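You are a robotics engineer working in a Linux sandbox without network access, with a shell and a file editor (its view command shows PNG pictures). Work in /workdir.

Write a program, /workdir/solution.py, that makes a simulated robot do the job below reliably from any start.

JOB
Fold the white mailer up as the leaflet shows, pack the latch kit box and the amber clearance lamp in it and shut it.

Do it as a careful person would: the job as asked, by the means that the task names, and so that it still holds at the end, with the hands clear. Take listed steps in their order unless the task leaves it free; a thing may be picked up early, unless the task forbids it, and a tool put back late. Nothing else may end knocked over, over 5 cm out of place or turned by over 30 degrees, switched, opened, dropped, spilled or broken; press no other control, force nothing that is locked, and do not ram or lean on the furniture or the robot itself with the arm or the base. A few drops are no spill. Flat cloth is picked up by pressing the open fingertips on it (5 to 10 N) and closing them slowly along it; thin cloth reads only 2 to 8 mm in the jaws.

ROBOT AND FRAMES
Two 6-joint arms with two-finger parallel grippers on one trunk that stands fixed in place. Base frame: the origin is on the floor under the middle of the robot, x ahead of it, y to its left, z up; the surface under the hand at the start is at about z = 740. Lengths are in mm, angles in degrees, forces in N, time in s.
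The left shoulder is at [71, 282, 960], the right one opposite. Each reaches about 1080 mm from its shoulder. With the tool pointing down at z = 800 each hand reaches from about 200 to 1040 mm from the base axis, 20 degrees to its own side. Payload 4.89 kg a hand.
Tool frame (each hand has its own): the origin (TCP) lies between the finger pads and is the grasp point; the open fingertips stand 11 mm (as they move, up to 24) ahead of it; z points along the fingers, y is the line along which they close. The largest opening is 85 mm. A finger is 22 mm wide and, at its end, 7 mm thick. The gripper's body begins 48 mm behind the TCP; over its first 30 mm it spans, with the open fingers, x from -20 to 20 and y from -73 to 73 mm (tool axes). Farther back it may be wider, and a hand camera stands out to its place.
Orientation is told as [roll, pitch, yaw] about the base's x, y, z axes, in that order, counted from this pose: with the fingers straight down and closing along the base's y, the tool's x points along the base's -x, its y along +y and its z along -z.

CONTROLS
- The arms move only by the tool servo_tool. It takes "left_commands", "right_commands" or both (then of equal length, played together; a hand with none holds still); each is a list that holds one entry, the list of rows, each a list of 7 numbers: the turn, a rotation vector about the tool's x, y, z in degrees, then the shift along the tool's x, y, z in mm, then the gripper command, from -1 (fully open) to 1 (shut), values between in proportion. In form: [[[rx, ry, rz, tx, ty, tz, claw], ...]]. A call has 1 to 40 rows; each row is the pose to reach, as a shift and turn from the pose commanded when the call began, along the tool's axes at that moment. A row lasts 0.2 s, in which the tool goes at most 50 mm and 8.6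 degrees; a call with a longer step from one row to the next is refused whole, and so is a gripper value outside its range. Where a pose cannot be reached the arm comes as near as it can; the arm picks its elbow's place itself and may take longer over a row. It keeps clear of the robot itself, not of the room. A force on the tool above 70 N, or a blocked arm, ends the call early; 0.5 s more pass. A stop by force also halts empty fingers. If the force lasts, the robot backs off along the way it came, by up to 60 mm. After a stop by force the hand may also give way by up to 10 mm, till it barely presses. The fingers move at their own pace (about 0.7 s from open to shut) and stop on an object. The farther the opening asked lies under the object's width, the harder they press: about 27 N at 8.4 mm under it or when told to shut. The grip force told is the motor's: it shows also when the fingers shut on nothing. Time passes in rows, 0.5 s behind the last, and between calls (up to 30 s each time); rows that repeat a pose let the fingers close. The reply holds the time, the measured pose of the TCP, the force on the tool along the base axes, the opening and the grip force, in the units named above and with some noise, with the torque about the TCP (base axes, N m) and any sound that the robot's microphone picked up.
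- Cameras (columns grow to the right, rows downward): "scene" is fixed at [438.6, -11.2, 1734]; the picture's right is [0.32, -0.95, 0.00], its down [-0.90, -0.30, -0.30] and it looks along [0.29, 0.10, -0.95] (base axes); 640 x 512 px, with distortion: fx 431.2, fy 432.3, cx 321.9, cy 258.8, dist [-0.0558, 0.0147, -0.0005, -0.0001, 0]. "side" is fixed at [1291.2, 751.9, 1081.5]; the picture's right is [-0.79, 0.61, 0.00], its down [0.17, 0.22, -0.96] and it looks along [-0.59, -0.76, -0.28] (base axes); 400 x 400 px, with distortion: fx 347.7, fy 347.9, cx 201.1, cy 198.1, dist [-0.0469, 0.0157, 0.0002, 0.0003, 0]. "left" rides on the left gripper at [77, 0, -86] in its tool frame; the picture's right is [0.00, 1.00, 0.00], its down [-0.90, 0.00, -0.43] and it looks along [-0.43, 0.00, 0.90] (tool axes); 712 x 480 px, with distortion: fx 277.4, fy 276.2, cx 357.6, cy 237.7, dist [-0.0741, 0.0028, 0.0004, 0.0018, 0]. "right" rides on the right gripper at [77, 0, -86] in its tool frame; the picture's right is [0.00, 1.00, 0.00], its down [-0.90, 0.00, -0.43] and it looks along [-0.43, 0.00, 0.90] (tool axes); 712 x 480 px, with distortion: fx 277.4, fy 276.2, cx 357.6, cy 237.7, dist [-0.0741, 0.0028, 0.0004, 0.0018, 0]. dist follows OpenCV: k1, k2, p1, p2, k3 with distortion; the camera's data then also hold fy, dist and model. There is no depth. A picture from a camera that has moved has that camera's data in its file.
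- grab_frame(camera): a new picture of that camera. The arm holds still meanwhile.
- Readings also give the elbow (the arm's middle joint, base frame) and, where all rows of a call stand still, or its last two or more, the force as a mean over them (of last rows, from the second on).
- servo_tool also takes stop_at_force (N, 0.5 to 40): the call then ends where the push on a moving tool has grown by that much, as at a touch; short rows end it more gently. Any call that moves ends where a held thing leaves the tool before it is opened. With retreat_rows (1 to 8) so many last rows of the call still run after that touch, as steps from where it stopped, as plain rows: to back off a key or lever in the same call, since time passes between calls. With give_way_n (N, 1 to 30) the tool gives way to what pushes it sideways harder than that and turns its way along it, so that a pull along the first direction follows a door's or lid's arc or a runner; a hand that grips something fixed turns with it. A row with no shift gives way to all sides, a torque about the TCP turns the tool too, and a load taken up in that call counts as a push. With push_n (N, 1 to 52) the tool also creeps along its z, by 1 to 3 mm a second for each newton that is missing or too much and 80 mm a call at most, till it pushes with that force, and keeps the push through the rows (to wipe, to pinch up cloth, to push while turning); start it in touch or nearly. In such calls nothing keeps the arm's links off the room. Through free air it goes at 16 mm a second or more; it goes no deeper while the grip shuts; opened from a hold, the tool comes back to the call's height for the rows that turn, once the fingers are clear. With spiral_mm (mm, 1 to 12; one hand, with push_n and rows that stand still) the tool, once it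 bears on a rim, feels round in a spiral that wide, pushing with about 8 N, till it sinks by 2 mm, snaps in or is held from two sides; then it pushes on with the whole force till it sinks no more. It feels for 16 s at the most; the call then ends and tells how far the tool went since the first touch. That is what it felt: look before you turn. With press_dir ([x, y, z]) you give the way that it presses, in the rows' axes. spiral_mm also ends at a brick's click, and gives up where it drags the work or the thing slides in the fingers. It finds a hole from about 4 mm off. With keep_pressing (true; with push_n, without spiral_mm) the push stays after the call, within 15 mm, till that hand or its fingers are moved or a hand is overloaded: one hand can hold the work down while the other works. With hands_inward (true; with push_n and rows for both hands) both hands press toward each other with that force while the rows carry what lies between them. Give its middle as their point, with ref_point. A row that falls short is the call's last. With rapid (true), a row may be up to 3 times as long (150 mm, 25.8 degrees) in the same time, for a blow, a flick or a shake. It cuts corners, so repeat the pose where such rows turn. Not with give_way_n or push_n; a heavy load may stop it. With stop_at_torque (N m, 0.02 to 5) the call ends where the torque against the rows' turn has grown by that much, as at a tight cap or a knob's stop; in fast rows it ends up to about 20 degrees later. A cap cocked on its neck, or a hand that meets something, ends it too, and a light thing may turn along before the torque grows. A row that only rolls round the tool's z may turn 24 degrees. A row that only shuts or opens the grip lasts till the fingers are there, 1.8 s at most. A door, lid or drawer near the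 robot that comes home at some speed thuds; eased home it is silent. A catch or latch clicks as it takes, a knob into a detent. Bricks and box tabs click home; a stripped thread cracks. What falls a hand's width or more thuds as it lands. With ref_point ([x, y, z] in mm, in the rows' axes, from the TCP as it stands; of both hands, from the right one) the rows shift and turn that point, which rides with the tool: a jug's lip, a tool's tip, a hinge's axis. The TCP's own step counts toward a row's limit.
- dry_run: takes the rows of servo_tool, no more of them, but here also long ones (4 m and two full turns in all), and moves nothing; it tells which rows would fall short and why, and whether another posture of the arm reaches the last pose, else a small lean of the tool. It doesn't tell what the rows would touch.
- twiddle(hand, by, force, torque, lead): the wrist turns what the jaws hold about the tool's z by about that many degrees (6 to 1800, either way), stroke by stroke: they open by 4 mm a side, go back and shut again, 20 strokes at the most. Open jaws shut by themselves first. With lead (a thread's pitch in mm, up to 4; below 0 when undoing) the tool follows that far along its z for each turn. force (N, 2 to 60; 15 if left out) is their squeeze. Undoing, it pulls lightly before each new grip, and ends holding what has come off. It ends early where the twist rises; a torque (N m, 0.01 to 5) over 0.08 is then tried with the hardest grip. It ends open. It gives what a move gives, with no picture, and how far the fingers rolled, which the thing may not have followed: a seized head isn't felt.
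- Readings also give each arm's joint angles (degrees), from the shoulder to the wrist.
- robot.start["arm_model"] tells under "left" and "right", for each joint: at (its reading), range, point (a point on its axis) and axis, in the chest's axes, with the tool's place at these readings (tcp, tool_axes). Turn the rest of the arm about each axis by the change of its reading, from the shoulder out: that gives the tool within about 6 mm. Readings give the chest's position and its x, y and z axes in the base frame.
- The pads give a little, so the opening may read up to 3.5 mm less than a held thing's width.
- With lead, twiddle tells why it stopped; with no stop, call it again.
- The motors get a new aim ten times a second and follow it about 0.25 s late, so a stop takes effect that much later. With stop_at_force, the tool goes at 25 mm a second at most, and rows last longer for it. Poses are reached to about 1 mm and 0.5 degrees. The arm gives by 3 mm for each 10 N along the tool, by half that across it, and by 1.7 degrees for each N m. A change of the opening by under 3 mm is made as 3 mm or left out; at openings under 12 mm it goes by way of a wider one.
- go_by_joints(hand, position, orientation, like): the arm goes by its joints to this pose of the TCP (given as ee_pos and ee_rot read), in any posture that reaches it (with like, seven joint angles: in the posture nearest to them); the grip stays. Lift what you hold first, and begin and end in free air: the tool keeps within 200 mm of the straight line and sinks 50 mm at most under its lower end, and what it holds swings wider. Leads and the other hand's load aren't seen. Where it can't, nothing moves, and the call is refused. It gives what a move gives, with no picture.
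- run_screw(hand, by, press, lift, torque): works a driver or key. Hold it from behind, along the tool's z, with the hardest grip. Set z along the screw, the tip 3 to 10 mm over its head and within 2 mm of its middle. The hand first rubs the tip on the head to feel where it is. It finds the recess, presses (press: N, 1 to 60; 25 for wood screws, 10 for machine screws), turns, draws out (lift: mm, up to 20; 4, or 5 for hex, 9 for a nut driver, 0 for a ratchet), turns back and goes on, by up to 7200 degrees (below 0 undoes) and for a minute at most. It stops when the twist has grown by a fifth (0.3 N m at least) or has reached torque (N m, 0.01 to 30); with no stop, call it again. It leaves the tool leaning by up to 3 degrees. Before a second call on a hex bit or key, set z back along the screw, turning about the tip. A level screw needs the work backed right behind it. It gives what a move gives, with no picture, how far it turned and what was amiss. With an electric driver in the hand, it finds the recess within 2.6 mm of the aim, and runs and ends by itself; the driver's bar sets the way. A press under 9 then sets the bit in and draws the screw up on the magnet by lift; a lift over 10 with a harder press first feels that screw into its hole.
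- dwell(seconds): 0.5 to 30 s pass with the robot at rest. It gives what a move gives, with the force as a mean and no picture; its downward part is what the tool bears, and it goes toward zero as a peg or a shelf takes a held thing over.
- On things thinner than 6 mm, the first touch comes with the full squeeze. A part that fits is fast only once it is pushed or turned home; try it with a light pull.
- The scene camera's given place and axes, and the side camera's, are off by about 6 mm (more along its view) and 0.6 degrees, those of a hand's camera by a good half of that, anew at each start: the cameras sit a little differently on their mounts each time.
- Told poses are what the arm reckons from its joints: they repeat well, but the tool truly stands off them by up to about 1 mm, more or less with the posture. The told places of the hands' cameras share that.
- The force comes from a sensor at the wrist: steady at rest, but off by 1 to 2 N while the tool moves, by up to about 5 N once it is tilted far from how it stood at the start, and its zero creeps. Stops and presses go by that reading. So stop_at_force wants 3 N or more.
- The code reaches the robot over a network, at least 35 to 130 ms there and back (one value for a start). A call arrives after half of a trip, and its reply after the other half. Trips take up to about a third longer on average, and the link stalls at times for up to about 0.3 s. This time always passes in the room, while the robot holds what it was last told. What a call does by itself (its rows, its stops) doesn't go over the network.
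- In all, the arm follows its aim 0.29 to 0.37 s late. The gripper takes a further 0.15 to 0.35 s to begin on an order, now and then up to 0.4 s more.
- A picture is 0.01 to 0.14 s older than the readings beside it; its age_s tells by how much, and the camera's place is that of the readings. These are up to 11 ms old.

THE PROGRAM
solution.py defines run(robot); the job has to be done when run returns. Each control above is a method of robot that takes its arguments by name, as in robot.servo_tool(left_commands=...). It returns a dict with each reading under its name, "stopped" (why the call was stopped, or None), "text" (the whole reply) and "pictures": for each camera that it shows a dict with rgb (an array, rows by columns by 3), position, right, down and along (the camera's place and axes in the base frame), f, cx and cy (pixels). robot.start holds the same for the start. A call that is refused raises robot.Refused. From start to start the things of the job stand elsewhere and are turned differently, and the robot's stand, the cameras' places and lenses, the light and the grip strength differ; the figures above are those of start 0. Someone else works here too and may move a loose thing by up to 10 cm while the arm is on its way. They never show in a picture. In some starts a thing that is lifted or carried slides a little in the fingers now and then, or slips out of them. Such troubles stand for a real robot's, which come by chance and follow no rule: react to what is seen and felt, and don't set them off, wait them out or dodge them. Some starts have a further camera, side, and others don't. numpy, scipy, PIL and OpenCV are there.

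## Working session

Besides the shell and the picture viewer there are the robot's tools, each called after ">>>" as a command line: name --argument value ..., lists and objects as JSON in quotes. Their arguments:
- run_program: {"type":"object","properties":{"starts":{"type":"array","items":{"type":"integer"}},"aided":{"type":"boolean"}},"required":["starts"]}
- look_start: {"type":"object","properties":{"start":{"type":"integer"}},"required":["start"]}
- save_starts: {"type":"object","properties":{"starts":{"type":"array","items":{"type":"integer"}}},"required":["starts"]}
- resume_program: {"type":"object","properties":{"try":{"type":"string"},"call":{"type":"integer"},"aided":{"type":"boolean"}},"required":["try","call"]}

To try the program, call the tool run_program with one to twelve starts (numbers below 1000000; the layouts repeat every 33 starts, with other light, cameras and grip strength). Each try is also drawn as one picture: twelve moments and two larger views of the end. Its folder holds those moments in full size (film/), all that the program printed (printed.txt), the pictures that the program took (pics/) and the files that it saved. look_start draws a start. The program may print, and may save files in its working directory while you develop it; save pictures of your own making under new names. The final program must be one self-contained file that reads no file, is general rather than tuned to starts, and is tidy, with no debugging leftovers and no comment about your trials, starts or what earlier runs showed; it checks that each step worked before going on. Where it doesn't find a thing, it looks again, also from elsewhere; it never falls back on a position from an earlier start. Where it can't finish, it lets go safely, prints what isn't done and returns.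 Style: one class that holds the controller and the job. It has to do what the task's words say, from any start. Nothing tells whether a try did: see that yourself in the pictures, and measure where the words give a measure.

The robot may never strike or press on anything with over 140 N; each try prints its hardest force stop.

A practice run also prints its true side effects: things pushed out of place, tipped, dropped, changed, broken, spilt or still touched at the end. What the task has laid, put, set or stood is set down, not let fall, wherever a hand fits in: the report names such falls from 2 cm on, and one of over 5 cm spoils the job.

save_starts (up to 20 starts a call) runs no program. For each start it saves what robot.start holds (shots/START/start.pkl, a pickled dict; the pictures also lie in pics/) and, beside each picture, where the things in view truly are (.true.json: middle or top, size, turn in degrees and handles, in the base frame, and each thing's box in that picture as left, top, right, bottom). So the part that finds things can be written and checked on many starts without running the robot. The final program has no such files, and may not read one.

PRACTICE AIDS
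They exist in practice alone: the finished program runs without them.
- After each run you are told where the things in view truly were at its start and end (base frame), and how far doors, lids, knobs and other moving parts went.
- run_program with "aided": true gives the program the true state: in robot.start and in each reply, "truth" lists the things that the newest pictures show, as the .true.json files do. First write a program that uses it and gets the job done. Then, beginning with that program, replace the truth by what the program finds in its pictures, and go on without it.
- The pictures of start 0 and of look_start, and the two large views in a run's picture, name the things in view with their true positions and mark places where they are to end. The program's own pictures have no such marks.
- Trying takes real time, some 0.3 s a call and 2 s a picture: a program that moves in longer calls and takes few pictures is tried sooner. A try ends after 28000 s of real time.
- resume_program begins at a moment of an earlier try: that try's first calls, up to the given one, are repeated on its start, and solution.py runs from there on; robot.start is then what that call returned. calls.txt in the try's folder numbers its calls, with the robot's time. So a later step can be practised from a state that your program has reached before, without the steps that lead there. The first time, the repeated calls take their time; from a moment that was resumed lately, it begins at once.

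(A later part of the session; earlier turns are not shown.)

View /workdir/v/a.png

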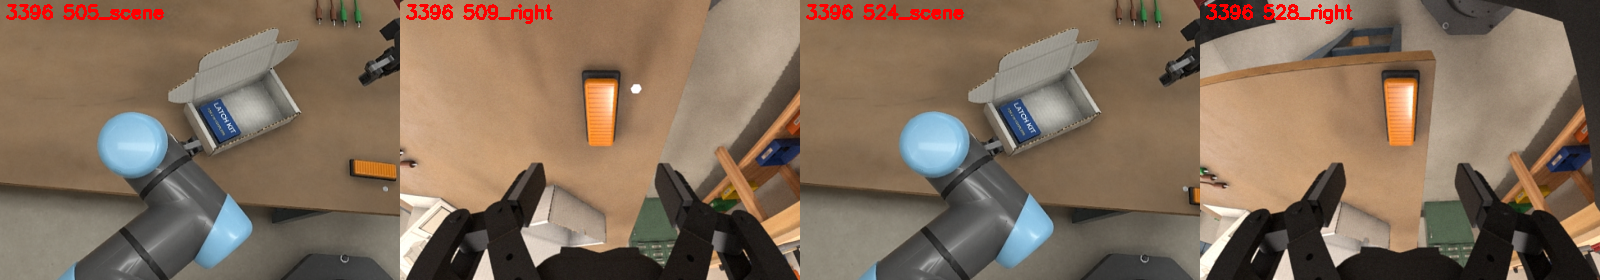

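>>> run_program --starts '[4951,4985,5020,5054,5089,5123,5158,5192,5227,5262,5297,5331]' --aided false

```text
start 4951: the program ran to its end; ended at 1151 s after 614 calls; force stops 0; side effects: none; picture: runs/079_start4951/film.png
truly, at the start (base frame, mm): white mailer middle [785.0, 111.0, 741.0], turned -161.0 degrees; latch kit box middle [954.0, 309.0, 749.0], turned -145.0 degrees; white mailer inside top [786.0, 107.0, 743.0], turned -161.0 degrees; amber clearance lamp middle [488.0, -145.0, 749.0], turned -152.0 degrees; white mailer right lid wing middle [739.0, -84.0, 741.0], turned to 0.0 degrees (shut 90.0, open 0.0); white mailer right back ear middle [703.0, -5.0, 741.0], turned to 0.0 degrees (shut 90.0, open 0.0); white mailer right inner wall middle [601.0, 49.0, 741.0], turned to 0.0 degrees (shut 90.0, open 0.0); brown bullet plug middle [656.0, -372.0, 746.0], turned 45.0 degrees; white mailer right wall top middle [633.0, 60.0, 741.0], turned to 0.0 degrees (shut 90.0, open 0.0); brown bullet plug middle [634.0, -395.0, 746.0], turned 45.0 degrees; white mailer right outer wall middle [666.0, 71.0, 741.0], turned to -0.0 degrees (shut 90.0, open 0.0); white mailer lid middle [838.0, -50.0, 741.0], turned to -0.0 degrees (shut 90.0, open 0.0); green bullet plug middle [617.0, -411.0, 746.0], turned 45.0 degrees; white mailer tuck flap middle [864.0, -126.0, 741.0], turned to -0.0 degrees (shut 90.0, open 0.0); white mailer back wall middle [812.0, 30.0, 741.0], turned to -0.0 degrees (shut 90.0, open 0.0); green bullet plug middle [595.0, -433.0, 746.0], turned 45.0 degrees
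truly, at the end (base frame, mm): white mailer middle [660.0, 2.0, 741.0], turned -104.0 degrees; latch kit box middle [672.0, 40.0, 752.0], turned 168.0 degrees; white mailer inside top [664.0, 1.0, 743.0], turned -104.0 degrees; amber clearance lamp middle [659.0, -23.0, 752.0], turned 166.0 degrees; green bullet plug middle [595.0, -433.0, 746.0], turned 45.0 degrees; green bullet plug middle [617.0, -411.0, 746.0], turned 45.0 degrees; brown bullet plug middle [634.0, -395.0, 746.0], turned 45.0 degrees; brown bullet plug middle [656.0, -372.0, 746.0], turned 45.0 degrees; green test lead middle [696.0, -512.0, 742.0]; white mailer right wall top middle [638.0, -86.0, 804.0], turned to 92.4 degrees (shut 90.0, open 0.0); white mailer right front ear middle [609.0, -78.0, 772.0], turned to 89.5 degrees (shut 90.0, open 0.0); brown test lead middle [735.0, -473.0, 742.0]
truly, parts that move: white mailer right lid wing turns from 90 (shut) to 0 (open) degrees: 0 at the start, -0.1 to 156.1 on the way, 92.7 at the end; white mailer right back ear turns from 90 (shut) to 0 (open) degrees: 0 at the start, -54.4 to 148.4 on the way, 89.5 at the end; white mailer right inner wall turns from 90 (shut) to 0 (open) degrees: 0 at the start, 0 to 109.2 on the way, 86.9 at the end; white mailer right wall top turns from 90 (shut) to 0 (open) degrees: 0 at the start, 0 to 98.5 on the way, 92.4 at the end; white mailer right outer wall turns from 90 (shut) to 0 (open) degrees: -0 at the start, -0 to 90.4 on the way, 89.6 at the end; white mailer lid turns from 90 (shut) to 0 (open) degrees: -0 at the start, -26.4 to 91.5 on the way, 91.4 at the end; white mailer tuck flap turns from 90 (shut) to 0 (open) degrees: -0 at the start, -0 to 119.9 on the way, 88.2 at the end; white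 mailer back wall turns from 90 (shut) to 0 (open) degrees: -0 at the start, -0 to 155.3 on the way, 91 at the end
The mailer is folded, packed and shut.

start 4985: the program ran to its end; ended at 1139 s after 598 calls; force stops 0; side effects: none; picture: runs/079_start4985/film.png
truly, at the start (base frame, mm): white mailer middle [745.0, 240.0, 741.0], turned -131.0 degrees; latch kit box middle [983.0, 348.0, 749.0], turned -110.0 degrees; white mailer inside top [748.0, 237.0, 743.0], turned -131.0 degrees; amber clearance lamp middle [561.0, -103.0, 749.0], turned -145.0 degrees; white mailer left front ear middle [756.0, 381.0, 741.0], turned to -0.0 degrees (shut 90.0, open 0.0); white mailer right inner wall middle [618.0, 93.0, 741.0], turned to 0.0 degrees (shut 90.0, open 0.0); white mailer front wall middle [681.0, 296.0, 741.0], turned to 0.0 degrees (shut 90.0, open 0.0); white mailer right wall top middle [640.0, 119.0, 741.0], turned to 0.0 degrees (shut 90.0, open 0.0); white mailer right outer wall middle [663.0, 146.0, 741.0], turned to -0.0 degrees (shut 90.0, open 0.0); white mailer right back ear middle [734.0, 99.0, 741.0], turned to 0.0 degrees (shut 90.0, open 0.0); white mailer right front ear middle [607.0, 209.0, 741.0], turned to -0.0 degrees (shut 90.0, open 0.0); brown bullet plug middle [656.0, -301.0, 746.0], turned 45.0 degrees; white mailer left outer wall middle [827.0, 334.0, 741.0], turned to -0.0 degrees (shut 90.0, open 0.0); white mailer left wall top middle [850.0, 361.0, 741.0], turned to 0.0 degrees (shut 90.0, open 0.0); white mailer right lid wing middle [804.0, 49.0, 741.0], turned to 0.0 degrees (shut 90.0, open 0.0); brown bullet plug middle [634.0, -324.0, 746.0], turned 45.0 degrees
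truly, at the end (base frame, mm): white mailer middle [643.0, 28.0, 741.0], turned -107.0 degrees; latch kit box middle [657.0, 64.0, 752.0], turned 162.0 degrees; white mailer inside top [647.0, 27.0, 743.0], turned -107.0 degrees; amber clearance lamp middle [639.0, 6.0, 752.0], turned 164.0 degrees; green bullet plug middle [595.0, -363.0, 746.0], turned 45.0 degrees; green bullet plug middle [617.0, -340.0, 746.0], turned 45.0 degrees; brown bullet plug middle [634.0, -324.0, 746.0], turned 45.0 degrees; brown bullet plug middle [656.0, -301.0, 746.0], turned 45.0 degrees; green test lead middle [696.0, -441.0, 742.0]; brown test lead middle [734.0, -402.0, 742.0]; white mailer right wall top middle [617.0, -59.0, 804.0], turned to 92.7 degrees (shut 90.0, open 0.0)
truly, parts that move: white mailer left front ear turns from 90 (shut) to 0 (open) degrees: -0 at the start, -30.1 to 145.7 on the way, 89.5 at the end; white mailer right inner wall turns from 90 (shut) to 0 (open) degrees: 0 at the start, 0 to 99.4 on the way, 86.6 at the end; white mailer front wall turns from 90 (shut) to 0 (open) degrees: 0 at the start, 0 to 149.1 on the way, 89.4 at the end; white mailer right wall top turns from 90 (shut) to 0 (open) degrees: 0 at the start, -0.1 to 99.3 on the way, 92.7 at the end; white mailer right outer wall turns from 90 (shut) to 0 (open) degrees: -0 at the start, -0 to 90.5 on the way, 89.6 at the end; white mailer right back ear turns from 90 (shut) to 0 (open) degrees: 0 at the start, -51.5 to 148 on the way, 89.5 at the end; white mailer right front ear turns from 90 (shut) to 0 (open) degrees: -0 at the start, -30.1 to 145.4 on the way, 89.5 at the end; white mailer left outer wall turns from 90 (shut) to 0 (open) degrees: -0 at the start, -0.1 to 90.4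 on the way, 89.6 at the end
The mailer is folded, packed and shut.

start 5020: the program ran to its end; ended at 1196 s after 632 calls; force stops 0; side effects: none; picture: runs/079_start5020/film.png
truly, at the start (base frame, mm): white mailer middle [736.0, 211.0, 741.0], turned -135.0 degrees; latch kit box middle [953.0, 398.0, 749.0], turned -111.0 degrees; white mailer inside top [739.0, 208.0, 743.0], turned -135.0 degrees; amber clearance lamp middle [521.0, -38.0, 749.0], turned -151.0 degrees; white mailer right inner wall middle [599.0, 73.0, 741.0], turned to 0.0 degrees (shut 90.0, open 0.0); white mailer right back ear middle [715.0, 71.0, 741.0], turned to 0.0 degrees (shut 90.0, open 0.0); white mailer right lid wing middle [782.0, 16.0, 741.0], turned to 0.0 degrees (shut 90.0, open 0.0); white mailer right wall top middle [623.0, 97.0, 741.0], turned to 0.0 degrees (shut 90.0, open 0.0); white mailer right outer wall middle [648.0, 122.0, 741.0], turned to -0.0 degrees (shut 90.0, open 0.0); brown bullet plug middle [656.0, -301.0, 746.0], turned 45.0 degrees; white mailer right front ear middle [596.0, 190.0, 741.0], turned to -0.0 degrees (shut 90.0, open 0.0); white mailer back wall middle [797.0, 150.0, 741.0], turned to -0.0 degrees (shut 90.0, open 0.0); white mailer lid middle [856.0, 91.0, 741.0], turned to -0.0 degrees (shut 90.0, open 0.0); brown bullet plug middle [634.0, -324.0, 746.0], turned 45.0 degrees; green bullet plug middle [617.0, -340.0, 746.0], turned 45.0 degrees; white mailer tuck flap middle [913.0, 34.0, 741.0], turned to -0.0 degrees (shut 90.0, open 0.0)
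truly, at the end (base frame, mm): white mailer middle [618.0, 34.0, 741.0], turned -107.0 degrees; latch kit box middle [633.0, 72.0, 752.0], turned 161.0 degrees; white mailer inside top [622.0, 33.0, 743.0], turned -107.0 degrees; amber clearance lamp middle [613.0, 12.0, 752.0], turned 162.0 degrees; green bullet plug middle [595.0, -363.0, 746.0], turned 45.0 degrees; green bullet plug middle [617.0, -340.0, 746.0], turned 45.0 degrees; brown bullet plug middle [634.0, -324.0, 746.0], turned 45.0 degrees; brown bullet plug middle [656.0, -301.0, 746.0], turned 45.0 degrees; green test lead middle [696.0, -441.0, 742.0]; white mailer right wall top middle [591.0, -52.0, 804.0], turned to 92.5 degrees (shut 90.0, open 0.0); brown test lead middle [734.0, -402.0, 742.0]
truly, parts that move: white mailer right inner wall turns from 90 (shut) to 0 (open) degrees: 0 at the start, 0 to 110.5 on the way, 86.8 at the end; white mailer right back ear turns from 90 (shut) to 0 (open) degrees: 0 at the start, -55.5 to 147.9 on the way, 89.5 at the end; white mailer right lid wing turns from 90 (shut) to 0 (open) degrees: 0 at the start, 0 to 159.8 on the way, 94.7 at the end; white mailer right wall top turns from 90 (shut) to 0 (open) degrees: 0 at the start, -0.1 to 98.9 on the way, 92.5 at the end; white mailer right outer wall turns from 90 (shut) to 0 (open) degrees: -0 at the start, -0 to 91.1 on the way, 89.6 at the end; white mailer right front ear turns from 90 (shut) to 0 (open) degrees: -0 at the start, -37.6 to 145.1 on the way, 89.5 at the end; white mailer back wall turns from 90 (shut) to 0 (open) degrees: -0 at the start, -0.1 to 155.6 on the way, 91 at the end; white mailer lid turns from 90 (shut) to 0 (open) degrees: -0 at the start, -26.9 to 91.5 on the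 way, 91.5 at the end
Trouble: the latch kit box is not between the fingers
The mailer is folded, packed and shut.

start 5054: the program ran to its end; ended at 1083 s after 593 calls; force stops 0; side effects: none; picture: runs/079_start5054/film.png
truly, at the start (base frame, mm): white mailer middle [750.0, 62.0, 741.0], turned -152.0 degrees; latch kit box middle [987.0, 317.0, 749.0], turned -139.0 degrees; white mailer inside top [752.0, 58.0, 743.0], turned -152.0 degrees; amber clearance lamp middle [558.0, -171.0, 749.0], turned -153.0 degrees; white mailer right front ear middle [610.0, 83.0, 741.0], turned to -0.0 degrees (shut 90.0, open 0.0); white mailer front wall middle [710.0, 137.0, 741.0], turned to 0.0 degrees (shut 90.0, open 0.0); white mailer right outer wall middle [639.0, 3.0, 741.0], turned to -0.0 degrees (shut 90.0, open 0.0); white mailer right wall top middle [608.0, -13.0, 741.0], turned to 0.0 degrees (shut 90.0, open 0.0); white mailer left front ear middle [811.0, 189.0, 741.0], turned to -0.0 degrees (shut 90.0, open 0.0); white mailer right inner wall middle [578.0, -29.0, 741.0], turned to 0.0 degrees (shut 90.0, open 0.0); white mailer right back ear middle [689.0, -66.0, 741.0], turned to 0.0 degrees (shut 90.0, open 0.0); white mailer right lid wing middle [736.0, -137.0, 741.0], turned to 0.0 degrees (shut 90.0, open 0.0); white mailer left outer wall middle [860.0, 120.0, 741.0], turned to -0.0 degrees (shut 90.0, open 0.0); white mailer back wall middle [790.0, -14.0, 741.0], turned to -0.0 degrees (shut 90.0, open 0.0); brown bullet plug middle [656.0, -372.0, 746.0], turned 45.0 degrees; white mailer left wall top middle [891.0, 137.0, 741.0], turned to 0.0 degrees (shut 90.0, open 0.0)
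truly, at the end (base frame, mm): white mailer middle [665.0, 4.0, 741.0], turned -106.0 degrees; latch kit box middle [679.0, 41.0, 752.0], turned 164.0 degrees; white mailer inside top [669.0, 3.0, 743.0], turned -106.0 degrees; amber clearance lamp middle [663.0, -20.0, 752.0], turned 164.0 degrees; green bullet plug middle [595.0, -434.0, 746.0], turned 45.0 degrees; green bullet plug middle [617.0, -411.0, 746.0], turned 45.0 degrees; brown bullet plug middle [634.0, -395.0, 746.0], turned 45.0 degrees; brown bullet plug middle [656.0, -372.0, 746.0], turned 45.0 degrees; green test lead middle [696.0, -512.0, 742.0]; white mailer right wall top middle [640.0, -82.0, 804.0], turned to 92.5 degrees (shut 90.0, open 0.0); brown test lead middle [734.0, -473.0, 742.0]; white mailer right front ear middle [611.0, -74.0, 772.0], turned to 89.5 degrees (shut 90.0, open 0.0)
truly, parts that move: white mailer right front ear turns from 90 (shut) to 0 (open) degrees: -0 at the start, -34.9 to 145.7 on the way, 89.5 at the end; white mailer front wall turns from 90 (shut) to 0 (open) degrees: 0 at the start, 0 to 150.2 on the way, 89.4 at the end; white mailer right outer wall turns from 90 (shut) to 0 (open) degrees: -0 at the start, -0 to 90.6 on the way, 89.6 at the end; white mailer right wall top turns from 90 (shut) to 0 (open) degrees: 0 at the start, 0 to 99.3 on the way, 92.5 at the end; white mailer left front ear turns from 90 (shut) to 0 (open) degrees: -0 at the start, -34.9 to 146.7 on the way, 89.5 at the end; white mailer right inner wall turns from 90 (shut) to 0 (open) degrees: 0 at the start, 0 to 110.6 on the way, 86.9 at the end; white mailer right back ear turns from 90 (shut) to 0 (open) degrees: 0 at the start, -43.9 to 148.9 on the way, 89.5 at the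 end; white mailer right lid wing turns from 90 (shut) to 0 (open) degrees: 0 at the start, -0.2 to 160.2 on the way, 95.1 at the end
The mailer is folded, packed and shut.

start 5089: the program ran to its end; ended at 731 s after 353 calls; force stops 0; side effects: none; picture: runs/079_start5089/film.png
truly, at the start (base frame, mm): white mailer middle [740.0, 164.0, 741.0], turned -124.0 degrees; latch kit box middle [979.0, 327.0, 749.0], turned -140.0 degrees; white mailer inside top [744.0, 162.0, 743.0], turned -124.0 degrees; amber clearance lamp middle [540.0, -88.0, 749.0], turned -98.0 degrees; white mailer right inner wall middle [633.0, 2.0, 741.0], turned to 0.0 degrees (shut 90.0, open 0.0); white mailer right wall top middle [652.0, 31.0, 741.0], turned to 0.0 degrees (shut 90.0, open 0.0); white mailer right outer wall middle [671.0, 60.0, 741.0], turned to -0.0 degrees (shut 90.0, open 0.0); white mailer right front ear middle [607.0, 116.0, 741.0], turned to -0.0 degrees (shut 90.0, open 0.0); white mailer right back ear middle [747.0, 23.0, 741.0], turned to 0.0 degrees (shut 90.0, open 0.0); white mailer right lid wing middle [823.0, -17.0, 741.0], turned to 0.0 degrees (shut 90.0, open 0.0); brown bullet plug middle [656.0, -372.0, 746.0], turned 45.0 degrees; brown bullet plug middle [634.0, -395.0, 746.0], turned 45.0 degrees; white mailer front wall middle [669.0, 211.0, 741.0], turned to 0.0 degrees (shut 90.0, open 0.0); green bullet plug middle [617.0, -411.0, 746.0], turned 45.0 degrees; white mailer left front ear middle [733.0, 305.0, 741.0], turned to -0.0 degrees (shut 90.0, open 0.0); white mailer back wall middle [812.0, 117.0, 741.0], turned to -0.0 degrees (shut 90.0, open 0.0)
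truly, at the end (base frame, mm): white mailer middle [659.0, 4.0, 741.0], turned -105.0 degrees; latch kit box middle [979.0, 327.0, 749.0], turned -140.0 degrees; white mailer inside top [663.0, 3.0, 743.0], turned -105.0 degrees; amber clearance lamp middle [406.0, -113.0, 749.0], turned -139.0 degrees; green bullet plug middle [595.0, -434.0, 746.0], turned 45.0 degrees; green bullet plug middle [617.0, -411.0, 746.0], turned 45.0 degrees; brown bullet plug middle [634.0, -395.0, 746.0], turned 45.0 degrees; brown bullet plug middle [656.0, -372.0, 746.0], turned 45.0 degrees; white mailer right inner wall middle [610.0, -184.0, 742.0], turned to -0.0 degrees (shut 90.0, open 0.0); white mailer right wall top middle [618.0, -151.0, 742.0], turned to 0.5 degrees (shut 90.0, open 0.0); green test lead middle [696.0, -512.0, 742.0]; white mailer right lid wing middle [694.0, -114.0, 856.0], turned to 1.1 degrees (shut 90.0, open 0.0); white mailer right front ear middle [605.0, -77.0, 772.0], turned to 85.6 degrees (shut 90.0, open 0.0); white mailer right outer wall middle [627.0, -117.0, 742.0], turned to 0.1 degrees (shut 90.0, open 0.0); brown test lead middle [734.0, -473.0, 742.0]
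truly, parts that move: white mailer right inner wall turns from 90 (shut) to 0 (open) degrees: 0 at the start, 0 to 0 on the way, -0 at the end; white mailer right wall top turns from 90 (shut) to 0 (open) degrees: 0 at the start, 0 to 0.5 on the way, 0.5 at the end; white mailer right outer wall turns from 90 (shut) to 0 (open) degrees: -0 at the start, -0 to 2.5 on the way, 0.1 at the end; white mailer right front ear turns from 90 (shut) to 0 (open) degrees: -0 at the start, -33 to 145.7 on the way, 85.6 at the end; white mailer right back ear turns from 90 (shut) to 0 (open) degrees: 0 at the start, -68.5 to 150.6 on the way, 89 at the end; white mailer right lid wing turns from 90 (shut) to 0 (open) degrees: 0 at the start, 0 to 1.7 on the way, 1.1 at the end; white mailer front wall turns from 90 (shut) to 0 (open) degrees: 0 at the start, 0 to 149.8 on the way, 89.3 at the end; white mailer left front ear turns from 90 (shut) to 0 (open) degrees: -0 at the start, -33 to 144.1 on the way, 85.6 at the end
Not done: lock the left wall, bend the right wall, raise the right wall, lock the right wall, pack the latch kit box, pack the amber clearance lamp, fold the right wing, fold the left wing, bend the tuck flap, fold the tuck flap, shut the lid

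start 5123: the program ran to its end; ended at 1096 s after 607 calls; force stops 0; side effects: none; picture: runs/079_start5123/film.png
truly, at the start (base frame, mm): white mailer middle [747.0, 109.0, 741.0], turned -170.0 degrees; latch kit box middle [968.0, 330.0, 749.0], turned -109.0 degrees; white mailer inside top [747.0, 105.0, 743.0], turned -170.0 degrees; amber clearance lamp middle [487.0, -147.0, 749.0], turned -128.0 degrees; white mailer right lid wing middle [673.0, -77.0, 741.0], turned to 0.0 degrees (shut 90.0, open 0.0); white mailer right front ear middle [620.0, 171.0, 741.0], turned to -0.0 degrees (shut 90.0, open 0.0); white mailer right back ear middle [650.0, 6.0, 741.0], turned to 0.0 degrees (shut 90.0, open 0.0); white mailer right inner wall middle [556.0, 74.0, 741.0], turned to 0.0 degrees (shut 90.0, open 0.0); white mailer right wall top middle [589.0, 81.0, 741.0], turned to 0.0 degrees (shut 90.0, open 0.0); white mailer front wall middle [732.0, 193.0, 741.0], turned to 0.0 degrees (shut 90.0, open 0.0); white mailer right outer wall middle [624.0, 87.0, 741.0], turned to -0.0 degrees (shut 90.0, open 0.0); white mailer tuck flap middle [791.0, -137.0, 741.0], turned to -0.0 degrees (shut 90.0, open 0.0); white mailer lid middle [777.0, -58.0, 741.0], turned to -0.0 degrees (shut 90.0, open 0.0); brown bullet plug middle [656.0, -372.0, 746.0], turned 45.0 degrees; brown bullet plug middle [634.0, -395.0, 746.0], turned 45.0 degrees; green bullet plug middle [617.0, -411.0, 746.0], turned 45.0 degrees
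truly, at the end (base frame, mm): white mailer middle [678.0, 20.0, 741.0], turned -106.0 degrees; latch kit box middle [692.0, 60.0, 752.0], turned 167.0 degrees; white mailer inside top [681.0, 19.0, 743.0], turned -106.0 degrees; amber clearance lamp middle [675.0, -5.0, 752.0], turned 164.0 degrees; green bullet plug middle [595.0, -434.0, 746.0], turned 45.0 degrees; green bullet plug middle [617.0, -411.0, 746.0], turned 45.0 degrees; brown bullet plug middle [634.0, -395.0, 746.0], turned 45.0 degrees; brown bullet plug middle [656.0, -372.0, 746.0], turned 45.0 degrees; green test lead middle [696.0, -512.0, 742.0]; brown test lead middle [734.0, -473.0, 742.0]
truly, parts that move: white mailer right lid wing turns from 90 (shut) to 0 (open) degrees: 0 at the start, 0 to 158.6 on the way, 93.8 at the end; white mailer right front ear turns from 90 (shut) to 0 (open) degrees: -0 at the start, -38.1 to 144.3 on the way, 89.5 at the end; white mailer right back ear turns from 90 (shut) to 0 (open) degrees: 0 at the start, -45.7 to 147.7 on the way, 89.5 at the end; white mailer right inner wall turns from 90 (shut) to 0 (open) degrees: 0 at the start, 0 to 109.6 on the way, 86.8 at the end; white mailer right wall top turns from 90 (shut) to 0 (open) degrees: 0 at the start, -0.7 to 98.5 on the way, 92.6 at the end; white mailer front wall turns from 90 (shut) to 0 (open) degrees: 0 at the start, 0 to 151.1 on the way, 89.4 at the end; white mailer right outer wall turns from 90 (shut) to 0 (open) degrees: -0 at the start, -0 to 90.4 on the way, 89.6 at the end; white mailer tuck flap turns from 90 (shut) to 0 (open) degrees: -0 at the start, -0 to 119.8 on the way, 88.1 at the end
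The mailer is folded, packed and shut.

start 5158: the program ran to its end; ended at 1156 s after 609 calls; force stops 0; side effects: none; picture: runs/079_start5158/film.png
truly, at the start (base frame, mm): white mailer middle [760.0, 108.0, 741.0], turned -175.0 degrees; latch kit box middle [1018.0, 298.0, 749.0], turned -148.0 degrees; white mailer inside top [760.0, 104.0, 743.0], turned -175.0 degrees; amber clearance lamp middle [487.0, -140.0, 749.0], turned -141.0 degrees; white mailer right lid wing middle [671.0, -70.0, 741.0], turned to 0.0 degrees (shut 90.0, open 0.0); white mailer tuck flap middle [783.0, -140.0, 741.0], turned to -0.0 degrees (shut 90.0, open 0.0); white mailer right back ear middle [655.0, 14.0, 741.0], turned to 0.0 degrees (shut 90.0, open 0.0); white mailer lid middle [776.0, -60.0, 741.0], turned to -0.0 degrees (shut 90.0, open 0.0); brown bullet plug middle [656.0, -372.0, 746.0], turned 45.0 degrees; white mailer back wall middle [768.0, 23.0, 741.0], turned to -0.0 degrees (shut 90.0, open 0.0); white mailer right front ear middle [639.0, 182.0, 741.0], turned to -0.0 degrees (shut 90.0, open 0.0); white mailer right inner wall middle [567.0, 90.0, 741.0], turned to 0.0 degrees (shut 90.0, open 0.0); brown bullet plug middle [634.0, -395.0, 746.0], turned 45.0 degrees; white mailer right wall top middle [601.0, 94.0, 741.0], turned to 0.0 degrees (shut 90.0, open 0.0); white mailer right outer wall middle [636.0, 97.0, 741.0], turned to -0.0 degrees (shut 90.0, open 0.0); green bullet plug middle [617.0, -411.0, 746.0], turned 45.0 degrees
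truly, at the end (base frame, mm): white mailer middle [640.0, -30.0, 741.0], turned -105.0 degrees; latch kit box middle [653.0, 8.0, 752.0], turned 164.0 degrees; white mailer inside top [644.0, -31.0, 743.0], turned -105.0 degrees; amber clearance lamp middle [638.0, -55.0, 752.0], turned 165.0 degrees; green bullet plug middle [595.0, -434.0, 746.0], turned 45.0 degrees; green bullet plug middle [617.0, -411.0, 746.0], turned 45.0 degrees; brown bullet plug middle [634.0, -395.0, 746.0], turned 45.0 degrees; brown bullet plug middle [656.0, -372.0, 746.0], turned 45.0 degrees; white mailer right wall top middle [617.0, -117.0, 804.0], turned to 92.7 degrees (shut 90.0, open 0.0); white mailer right front ear middle [587.0, -109.0, 772.0], turned to 89.5 degrees (shut 90.0, open 0.0); white mailer right outer wall middle [616.0, -121.0, 773.0], turned to 89.6 degrees (shut 90.0, open 0.0); white mailer right inner wall middle [618.0, -114.0, 773.0], turned to 86.6 degrees (shut 90.0, open 0.0); white mailer right lid wing middle [620.0, -109.0, 779.0], turned to 92.9 degrees (shut 90.0, open 0.0); green test lead middle [696.0, -512.0, 742.0]; white mailer right back ear middle [645.0, -125.0, 771.0], turned to 89.5 degrees (shut 90.0, open 0.0); brown test lead middle [734.0, -473.0, 742.0]
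truly, parts that move: white mailer right lid wing turns from 90 (shut) to 0 (open) degrees: 0 at the start, 0 to 157.4 on the way, 92.9 at the end; white mailer tuck flap turns from 90 (shut) to 0 (open) degrees: -0 at the start, -0 to 118.5 on the way, 88.1 at the end; white mailer right back ear turns from 90 (shut) to 0 (open) degrees: 0 at the start, -53.1 to 147.5 on the way, 89.5 at the end; white mailer lid turns from 90 (shut) to 0 (open) degrees: -0 at the start, -26.2 to 91.5 on the way, 91.4 at the end; white mailer back wall turns from 90 (shut) to 0 (open) degrees: -0 at the start, -0.1 to 155 on the way, 91 at the end; white mailer right front ear turns from 90 (shut) to 0 (open) degrees: -0 at the start, -30.7 to 143.8 on the way, 89.5 at the end; white mailer right inner wall turns from 90 (shut) to 0 (open) degrees: 0 at the start, 0 to 109.7 on the way, 86.6 at the end; white mailer right wall top turns from 90 (shut) to 0 (open) degrees: 0 at the start, 0 to 98.1 on the way, 92.7 at the end
The mailer is folded, packed and shut.

start 5192: the program ran to its end; ended at 1109 s after 638 calls; force stops 0; side effects: none; picture: runs/079_start5192/film.png
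truly, at the start (base frame, mm): white mailer middle [743.0, 230.0, 741.0], turned -121.0 degrees; latch kit box middle [1018.0, 354.0, 749.0], turned -152.0 degrees; white mailer inside top [746.0, 228.0, 743.0], turned -121.0 degrees; amber clearance lamp middle [510.0, -43.0, 749.0], turned -125.0 degrees; brown bullet plug middle [656.0, -301.0, 746.0], turned 45.0 degrees; white mailer front wall middle [669.0, 273.0, 741.0], turned to 0.0 degrees (shut 90.0, open 0.0); white mailer right inner wall middle [643.0, 63.0, 741.0], turned to 0.0 degrees (shut 90.0, open 0.0); brown bullet plug middle [634.0, -324.0, 746.0], turned 45.0 degrees; green bullet plug middle [617.0, -340.0, 746.0], turned 45.0 degrees; white mailer right front ear middle [612.0, 175.0, 741.0], turned to -0.0 degrees (shut 90.0, open 0.0); white mailer left front ear middle [729.0, 370.0, 741.0], turned to -0.0 degrees (shut 90.0, open 0.0); white mailer right wall top middle [661.0, 92.0, 741.0], turned to 0.0 degrees (shut 90.0, open 0.0); green bullet plug middle [595.0, -363.0, 746.0], turned 45.0 degrees; white mailer right outer wall middle [678.0, 122.0, 741.0], turned to -0.0 degrees (shut 90.0, open 0.0); white mailer right back ear middle [756.0, 89.0, 741.0], turned to 0.0 degrees (shut 90.0, open 0.0); white mailer right lid wing middle [834.0, 52.0, 741.0], turned to 0.0 degrees (shut 90.0, open 0.0)
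truly, at the end (base frame, mm): white mailer middle [644.0, 12.0, 741.0], turned -107.0 degrees; latch kit box middle [658.0, 50.0, 752.0], turned 167.0 degrees; white mailer inside top [648.0, 11.0, 743.0], turned -107.0 degrees; amber clearance lamp middle [640.0, -11.0, 752.0], turned 163.0 degrees; green bullet plug middle [595.0, -363.0, 746.0], turned 45.0 degrees; green bullet plug middle [617.0, -340.0, 746.0], turned 45.0 degrees; brown bullet plug middle [634.0, -324.0, 746.0], turned 45.0 degrees; brown bullet plug middle [656.0, -301.0, 746.0], turned 45.0 degrees; green test lead middle [696.0, -441.0, 742.0]; white mailer right wall top middle [618.0, -74.0, 804.0], turned to 92.3 degrees (shut 90.0, open 0.0); brown test lead middle [734.0, -402.0, 742.0]; white mailer right front ear middle [588.0, -65.0, 772.0], turned to 89.5 degrees (shut 90.0, open 0.0); white mailer right outer wall middle [617.0, -78.0, 773.0], turned to 89.6 degrees (shut 90.0, open 0.0)
truly, parts that move: white mailer front wall turns from 90 (shut) to 0 (open) degrees: 0 at the start, 0 to 150.1 on the way, 89.4 at the end; white mailer right inner wall turns from 90 (shut) to 0 (open) degrees: 0 at the start, 0 to 109.2 on the way, 87 at the end; white mailer right front ear turns from 90 (shut) to 0 (open) degrees: -0 at the start, -34.3 to 144.4 on the way, 89.5 at the end; white mailer left front ear turns from 90 (shut) to 0 (open) degrees: -0 at the start, -34.3 to 146.9 on the way, 89.5 at the end; white mailer right wall top turns from 90 (shut) to 0 (open) degrees: 0 at the start, -0.1 to 98.5 on the way, 92.3 at the end; white mailer right outer wall turns from 90 (shut) to 0 (open) degrees: -0 at the start, -0 to 90.4 on the way, 89.6 at the end; white mailer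 right back ear turns from 90 (shut) to 0 (open) degrees: 0 at the start, -49.8 to 148 on the way, 89.5 at the end; white mailer right lid wing turns from 90 (shut) to 0 (open) degrees: 0 at the start, 0 to 157.8 on the way, 93 at the end
Trouble: stopped in row 8 (left hand): the held thing left the tool; the commanded pose is now the measured one
The mailer is folded, packed and shut.

start 5227: the program ran to its end; ended at 606 s after 353 calls; force stops 0; side effects: none; picture: runs/079_start5227/film.png
truly, at the start (base frame, mm): white mailer middle [732.0, 116.0, 741.0], turned -142.0 degrees; latch kit box middle [948.0, 314.0, 749.0], turned -164.0 degrees; white mailer inside top [734.0, 113.0, 743.0], turned -142.0 degrees; amber clearance lamp middle [497.0, -133.0, 749.0], turned -115.0 degrees; white mailer right inner wall middle [578.0, -3.0, 741.0], turned to 0.0 degrees (shut 90.0, open 0.0); white mailer right wall top middle [606.0, 18.0, 741.0], turned to 0.0 degrees (shut 90.0, open 0.0); white mailer right back ear middle [694.0, -20.0, 741.0], turned to 0.0 degrees (shut 90.0, open 0.0); white mailer right outer wall middle [633.0, 39.0, 741.0], turned to -0.0 degrees (shut 90.0, open 0.0); white mailer right lid wing middle [753.0, -82.0, 741.0], turned to 0.0 degrees (shut 90.0, open 0.0); white mailer right front ear middle [590.0, 113.0, 741.0], turned to -0.0 degrees (shut 90.0, open 0.0); white mailer front wall middle [680.0, 183.0, 741.0], turned to 0.0 degrees (shut 90.0, open 0.0); brown bullet plug middle [656.0, -372.0, 746.0], turned 45.0 degrees; brown bullet plug middle [634.0, -395.0, 746.0], turned 45.0 degrees; green bullet plug middle [617.0, -411.0, 746.0], turned 45.0 degrees; white mailer left front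 ear middle [770.0, 252.0, 741.0], turned to -0.0 degrees (shut 90.0, open 0.0); white mailer back wall middle [784.0, 48.0, 741.0], turned to -0.0 degrees (shut 90.0, open 0.0)
truly, at the end (base frame, mm): white mailer middle [666.0, 18.0, 741.0], turned -105.0 degrees; latch kit box middle [948.0, 314.0, 749.0], turned -164.0 degrees; white mailer inside top [670.0, 17.0, 743.0], turned -105.0 degrees; amber clearance lamp middle [411.0, -109.0, 749.0], turned -138.0 degrees; green bullet plug middle [595.0, -434.0, 746.0], turned 45.0 degrees; green bullet plug middle [617.0, -411.0, 746.0], turned 45.0 degrees; brown bullet plug middle [634.0, -395.0, 746.0], turned 45.0 degrees; brown bullet plug middle [656.0, -372.0, 746.0], turned 45.0 degrees; white mailer right inner wall middle [615.0, -169.0, 742.0], turned to -0.1 degrees (shut 90.0, open 0.0); green test lead middle [696.0, -512.0, 742.0]; white mailer right wall top middle [624.0, -136.0, 742.0], turned to -0.1 degrees (shut 90.0, open 0.0); white mailer right lid wing middle [702.0, -101.0, 856.0], turned to 1.1 degrees (shut 90.0, open 0.0); brown test lead middle [734.0, -473.0, 742.0]; white mailer right front ear middle [555.0, -69.0, 742.0], turned to 0.2 degrees (shut 90.0, open 0.0)
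truly, parts that move: white mailer right inner wall turns from 90 (shut) to 0 (open) degrees: 0 at the start, -0.1 to 0 on the way, -0.1 at the end; white mailer right wall top turns from 90 (shut) to 0 (open) degrees: 0 at the start, -0.1 to 0 on the way, -0.1 at the end; white mailer right back ear turns from 90 (shut) to 0 (open) degrees: 0 at the start, -48.6 to 0.2 on the way, -23 at the end; white mailer right outer wall turns from 90 (shut) to 0 (open) degrees: -0 at the start, -0 to 2.6 on the way, 0.2 at the end; white mailer right lid wing turns from 90 (shut) to 0 (open) degrees: 0 at the start, 0 to 1.5 on the way, 1.1 at the end; white mailer right front ear turns from 90 (shut) to 0 (open) degrees: -0 at the start, -0 to 0.3 on the way, 0.2 at the end; white mailer front wall turns from 90 (shut) to 0 (open) degrees: 0 at the start, 0 to 9.6 on the way, 0.1 at the end; white mailer left front ear turns from 90 (shut) to 0 (open) degrees: -0 at the start, -0 to 0.2 on the way, 0.2 at the end
Trouble: the finger does not find the edge of the card
Trouble: the finger does not find the edge of the card
Trouble: the finger does not find the edge of the card
Trouble: the finger does not find the edge of the card
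Trouble: the finger does not find the edge of the card
Not done: bend the front wall, raise the front wall, fold the right back ear, fold the right front ear, fold the left back ear, fold the left front ear, square the front wall, square the back wall, bend the left wall, raise the left wall, lock the left wall, bend the right wall, raise the right wall, lock the right wall, pack the latch kit box, pack the amber clearance lamp, fold the right wing, fold the left wing, bend the tuck flap, fold the tuck flap, shut the lid

start 5262: the program ran to its end; ended at 1112 s after 642 calls; force stops 0; side effects: none; picture: runs/079_start5262/film.png
truly, at the start (base frame, mm): white mailer middle [687.0, 87.0, 741.0], turned -149.0 degrees; latch kit box middle [980.0, 306.0, 749.0], turned -155.0 degrees; white mailer inside top [689.0, 83.0, 743.0], turned -149.0 degrees; amber clearance lamp middle [518.0, -124.0, 749.0], turned -149.0 degrees; white mailer left front ear middle [740.0, 218.0, 741.0], turned to -0.0 degrees (shut 90.0, open 0.0); white mailer right lid wing middle [685.0, -113.0, 741.0], turned to 0.0 degrees (shut 90.0, open 0.0); white mailer right back ear middle [633.0, -44.0, 741.0], turned to 0.0 degrees (shut 90.0, open 0.0); white mailer front wall middle [642.0, 160.0, 741.0], turned to 0.0 degrees (shut 90.0, open 0.0); white mailer lid middle [775.0, -58.0, 741.0], turned to -0.0 degrees (shut 90.0, open 0.0); white mailer right wall top middle [550.0, 4.0, 741.0], turned to 0.0 degrees (shut 90.0, open 0.0); white mailer right inner wall middle [521.0, -14.0, 741.0], turned to 0.0 degrees (shut 90.0, open 0.0); white mailer left wall top middle [823.0, 170.0, 741.0], turned to 0.0 degrees (shut 90.0, open 0.0); white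 mailer right outer wall middle [580.0, 22.0, 741.0], turned to -0.0 degrees (shut 90.0, open 0.0); white mailer left outer wall middle [793.0, 152.0, 741.0], turned to -0.0 degrees (shut 90.0, open 0.0); white mailer left inner wall middle [852.0, 188.0, 741.0], turned to 0.0 degrees (shut 90.0, open 0.0); white mailer tuck flap middle [817.0, -126.0, 741.0], turned to -0.0 degrees (shut 90.0, open 0.0)
truly, at the end (base frame, mm): white mailer middle [672.0, 18.0, 741.0], turned -105.0 degrees; latch kit box middle [686.0, 57.0, 752.0], turned 167.0 degrees; white mailer inside top [676.0, 17.0, 743.0], turned -105.0 degrees; amber clearance lamp middle [670.0, -6.0, 752.0], turned 165.0 degrees; green bullet plug middle [595.0, -434.0, 746.0], turned 45.0 degrees; green bullet plug middle [617.0, -411.0, 746.0], turned 45.0 degrees; brown bullet plug middle [634.0, -395.0, 746.0], turned 45.0 degrees; brown bullet plug middle [656.0, -372.0, 746.0], turned 45.0 degrees; green test lead middle [696.0, -512.0, 742.0]; brown test lead middle [734.0, -473.0, 742.0]
truly, parts that move: white mailer left front ear turns from 90 (shut) to 0 (open) degrees: -0 at the start, -30.2 to 147.3 on the way, 89.5 at the end; white mailer right lid wing turns from 90 (shut) to 0 (open) degrees: 0 at the start, -0.1 to 159.1 on the way, 94.3 at the end; white mailer right back ear turns from 90 (shut) to 0 (open) degrees: 0 at the start, -53.6 to 147.9 on the way, 89.5 at the end; white mailer front wall turns from 90 (shut) to 0 (open) degrees: 0 at the start, 0 to 149.2 on the way, 89.4 at the end; white mailer lid turns from 90 (shut) to 0 (open) degrees: -0 at the start, -26.4 to 91.5 on the way, 91.4 at the end; white mailer right wall top turns from 90 (shut) to 0 (open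) degrees: 0 at the start, -0.1 to 98.5 on the way, 92.6 at the end; white mailer right inner wall turns from 90 (shut) to 0 (open) degrees: 0 at the start, 0 to 109.9 on the way, 86.7 at the end; white mailer left wall top turns from 90 (shut) to 0 (open) degrees: 0 at the start, -0.7 to 98.1 on the way, 93.1 at the end
Trouble: stopped in row 3 (right hand): the held thing left the tool; the commanded pose is now the measured one
Trouble: stopped in row 1 (left hand): the held thing left the tool; the commanded pose is now the measured one
The mailer is folded, packed and shut.

start 5297: the program ran to its end; ended at 1122 s after 613 calls; force stops 0; side effects: none; picture: runs/079_start5297/film.png
truly, at the start (base frame, mm): white mailer middle [779.0, 101.0, 741.0], turned -128.0 degrees; latch kit box middle [996.0, 307.0, 749.0], turned -130.0 degrees; white mailer inside top [782.0, 99.0, 743.0], turned -128.0 degrees; amber clearance lamp middle [526.0, -97.0, 749.0], turned -139.0 degrees; white mailer right inner wall middle [660.0, -52.0, 741.0], turned to 0.0 degrees (shut 90.0, open 0.0); white mailer right wall top middle [681.0, -25.0, 741.0], turned to 0.0 degrees (shut 90.0, open 0.0); white mailer right outer wall middle [702.0, 2.0, 741.0], turned to -0.0 degrees (shut 90.0, open 0.0); white mailer right front ear middle [643.0, 63.0, 741.0], turned to -0.0 degrees (shut 90.0, open 0.0); brown bullet plug middle [656.0, -372.0, 746.0], turned 45.0 degrees; white mailer front wall middle [712.0, 153.0, 741.0], turned to 0.0 degrees (shut 90.0, open 0.0); brown bullet plug middle [634.0, -395.0, 746.0], turned 45.0 degrees; white mailer left front ear middle [782.0, 242.0, 741.0], turned to -0.0 degrees (shut 90.0, open 0.0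); white mailer right back ear middle [776.0, -40.0, 741.0], turned to 0.0 degrees (shut 90.0, open 0.0); green bullet plug middle [617.0, -411.0, 746.0], turned 45.0 degrees; green bullet plug middle [595.0, -434.0, 746.0], turned 45.0 degrees; white mailer right lid wing middle [849.0, -86.0, 741.0], turned to 0.0 degrees (shut 90.0, open 0.0)
truly, at the end (base frame, mm): white mailer middle [666.0, 9.0, 741.0], turned -107.0 degrees; latch kit box middle [680.0, 46.0, 752.0], turned 162.0 degrees; white mailer inside top [669.0, 8.0, 743.0], turned -107.0 degrees; amber clearance lamp middle [662.0, -15.0, 752.0], turned 163.0 degrees; green bullet plug middle [595.0, -434.0, 746.0], turned 45.0 degrees; green bullet plug middle [617.0, -411.0, 746.0], turned 45.0 degrees; brown bullet plug middle [634.0, -395.0, 746.0], turned 45.0 degrees; brown bullet plug middle [656.0, -372.0, 746.0], turned 45.0 degrees; green test lead middle [696.0, -512.0, 742.0]; white mailer right wall top middle [639.0, -77.0, 804.0], turned to 92.6 degrees (shut 90.0, open 0.0); brown test lead middle [734.0, -473.0, 742.0]
truly, parts that move: white mailer right inner wall turns from 90 (shut) to 0 (open) degrees: 0 at the start, 0 to 109.1 on the way, 86.8 at the end; white mailer right wall top turns from 90 (shut) to 0 (open) degrees: 0 at the start, 0 to 98.2 on the way, 92.6 at the end; white mailer right outer wall turns from 90 (shut) to 0 (open) degrees: -0 at the start, -0.1 to 90.4 on the way, 89.6 at the end; white mailer right front ear turns from 90 (shut) to 0 (open) degrees: -0 at the start, -27.8 to 145 on the way, 89.5 at the end; white mailer front wall turns from 90 (shut) to 0 (open) degrees: 0 at the start, 0 to 148.5 on the way, 89.4 at the end; white mailer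 left front ear turns from 90 (shut) to 0 (open) degrees: -0 at the start, -27.8 to 145.3 on the way, 89.5 at the end; white mailer right back ear turns from 90 (shut) to 0 (open) degrees: 0 at the start, -50.1 to 147.6 on the way, 89.5 at the end; white mailer right lid wing turns from 90 (shut) to 0 (open) degrees: 0 at the start, 0 to 160.4 on the way, 94.8 at the end
Trouble: the amber clearance lamp is not between the fingers
The mailer is folded, packed and shut.

start 5331: the program ran to its end; ended at 1136 s after 604 calls; force stops 0; side effects: none; picture: runs/079_start5331/film.png
truly, at the start (base frame, mm): white mailer middle [733.0, 120.0, 741.0], turned -138.0 degrees; latch kit box middle [980.0, 384.0, 749.0], turned -102.0 degrees; white mailer inside top [736.0, 117.0, 743.0], turned -138.0 degrees; amber clearance lamp middle [537.0, -71.0, 749.0], turned -135.0 degrees; brown bullet plug middle [656.0, -301.0, 746.0], turned 45.0 degrees; brown bullet plug middle [634.0, -324.0, 746.0], turned 45.0 degrees; green bullet plug middle [617.0, -340.0, 746.0], turned 45.0 degrees; green bullet plug middle [595.0, -363.0, 746.0], turned 45.0 degrees; white mailer right inner wall middle [590.0, -11.0, 741.0], turned to 0.0 degrees (shut 90.0, open 0.0); white mailer right wall top middle [616.0, 12.0, 741.0], turned to 0.0 degrees (shut 90.0, open 0.0); white mailer right back ear middle [706.0, -19.0, 741.0], turned to 0.0 degrees (shut 90.0, open 0.0); white mailer right lid wing middle [770.0, -76.0, 741.0], turned to 0.0 degrees (shut 90.0, open 0.0); white mailer right outer wall middle [641.0, 36.0, 741.0], turned to -0.0 degrees (shut 90.0, open 0.0); brown test lead middle [735.0, -402.0, 742.0]; green test lead middle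 [696.0, -441.0, 742.0]; white mailer right front ear middle [593.0, 105.0, 741.0], turned to -0.0 degrees (shut 90.0, open 0.0)
truly, at the end (base frame, mm): white mailer middle [645.0, 12.0, 741.0], turned -105.0 degrees; latch kit box middle [658.0, 51.0, 752.0], turned 166.0 degrees; white mailer inside top [649.0, 11.0, 743.0], turned -105.0 degrees; amber clearance lamp middle [643.0, -13.0, 752.0], turned 165.0 degrees; green bullet plug middle [595.0, -363.0, 746.0], turned 45.0 degrees; green bullet plug middle [617.0, -340.0, 746.0], turned 45.0 degrees; brown bullet plug middle [634.0, -324.0, 746.0], turned 45.0 degrees; brown bullet plug middle [656.0, -301.0, 746.0], turned 45.0 degrees; green test lead middle [696.0, -441.0, 742.0]; white mailer right wall top middle [622.0, -75.0, 804.0], turned to 92.4 degrees (shut 90.0, open 0.0); brown test lead middle [735.0, -402.0, 742.0]; white mailer right front ear middle [592.0, -67.0, 772.0], turned to 89.5 degrees (shut 90.0, open 0.0)
truly, parts that move: white mailer right inner wall turns from 90 (shut) to 0 (open) degrees: 0 at the start, 0 to 110.2 on the way, 87 at the end; white mailer right wall top turns from 90 (shut) to 0 (open) degrees: 0 at the start, 0 to 98.1 on the way, 92.4 at the end; white mailer right back ear turns from 90 (shut) to 0 (open) degrees: 0 at the start, -59.2 to 148.6 on the way, 89.5 at the end; white mailer right lid wing turns from 90 (shut) to 0 (open) degrees: 0 at the start, 0 to 156.4 on the way, 91.8 at the end; white mailer right outer wall turns from 90 (shut) to 0 (open) degrees: -0 at the start, -0 to 90.4 on the way, 89.6 at the end; white mailer right front ear turns from 90 (shut) to 0 (open) degrees: -0 at the start, -33.6 to 143.3 on the way, 89.5 at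 the end; white mailer left front ear turns from 90 (shut) to 0 (open) degrees: -0 at the start, -33.6 to 145.6 on the way, 89.5 at the end; white mailer left inner wall turns from 90 (shut) to 0 (open) degrees: 0 at the start, 0 to 109 on the way, 86.4 at the end
The mailer is folded, packed and shut.
```

```bash
cd /workdir; for s in 5089 5227; do echo "## $s"; ls runs/079_start$s/pics/*.png | xargs -n1 basename | sed 's/.png//' | tail -n +5 | awk '{printf "%d:%s ", NR-1, $1}'; echo; done; cat runs/079_start5089/printed.txt
```

```text
## 5089
0:002_scene 1:004_left 2:005_right 3:008_scene 4:009_scene 5:012_right 6:025_right 7:027_scene 8:050_scene 9:073_scene 10:075_scene 11:077_left 12:078_right 13:081_left 14:082_right 15:084_left 16:085_right 17:088_left 18:089_right 19:090_scene 20:100_left 21:101_right 22:102_scene 23:133_left 24:134_right 25:135_scene 26:144_left 27:145_right 28:146_scene 29:150_left 30:151_right 31:152_scene 32:161_left 33:163_right 34:164_scene 35:187_left 36:188_right 37:189_scene 38:192_left 39:193_right 40:194_scene 41:203_left 42:204_right 43:205_scene 44:213_left 45:214_right 46:215_scene 47:222_left 48:223_right 49:224_scene 50:231_left 51:232_right 52:233_scene 53:237_left 54:238_right 55:239_scene 56:248_left 57:249_right 58:250_scene 59:257_left 60:258_right 61:259_scene 62:265_left 63:266_right 64:267_scene 65:270_left 66:271_right 67:272_scene 68:275_left 69:276_right 70:277_scene 71:295_left 72:296_right 73:297_scene 74:308_left 75:309_right 76:310_scene 77:319_left 78:320_right 79:321_scene 80:323_left 81:334_left 82:335_right 83:336_scene 84:338_left 85:349_left 86:350_right 87:351_scene 88:353_left 89:363_left 90:364_right 91:365_scene 92:367_left 93:377_left 94:378_right 95:379_scene 96:381_left 
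## 5227
0:002_scene 1:004_left 2:005_right 3:008_scene 4:009_scene 5:012_right 6:016_right 7:028_right 8:030_scene 9:055_scene 10:079_scene 11:081_scene 12:083_left 13:084_right 14:087_left 15:088_right 16:090_left 17:091_right 18:094_left 19:095_right 20:096_scene 21:106_left 22:107_right 23:108_scene 24:142_left 25:143_right 26:144_scene 27:153_left 28:154_right 29:155_scene 30:158_left 31:159_right 32:161_scene 33:172_left 34:173_right 35:174_scene 36:204_scene 37:207_left 38:208_right 39:209_scene 40:218_left 41:219_right 42:220_scene 43:250_scene 44:253_left 45:254_right 46:255_scene 47:264_left 48:265_right 49:266_scene 50:299_scene 51:302_left 52:303_right 53:304_scene 54:313_left 55:314_right 56:315_scene 57:344_scene 58:347_left 59:348_right 60:349_scene 61:358_left 62:359_right 63:360_scene 
Not done: lock the left wall, bend the right wall, raise the right wall, lock the right wall, pack the latch kit box, pack the amber clearance lamp, fold the right wing, fold the left wing, bend the tuck flap, fold the tuck flap, shut the lid
```

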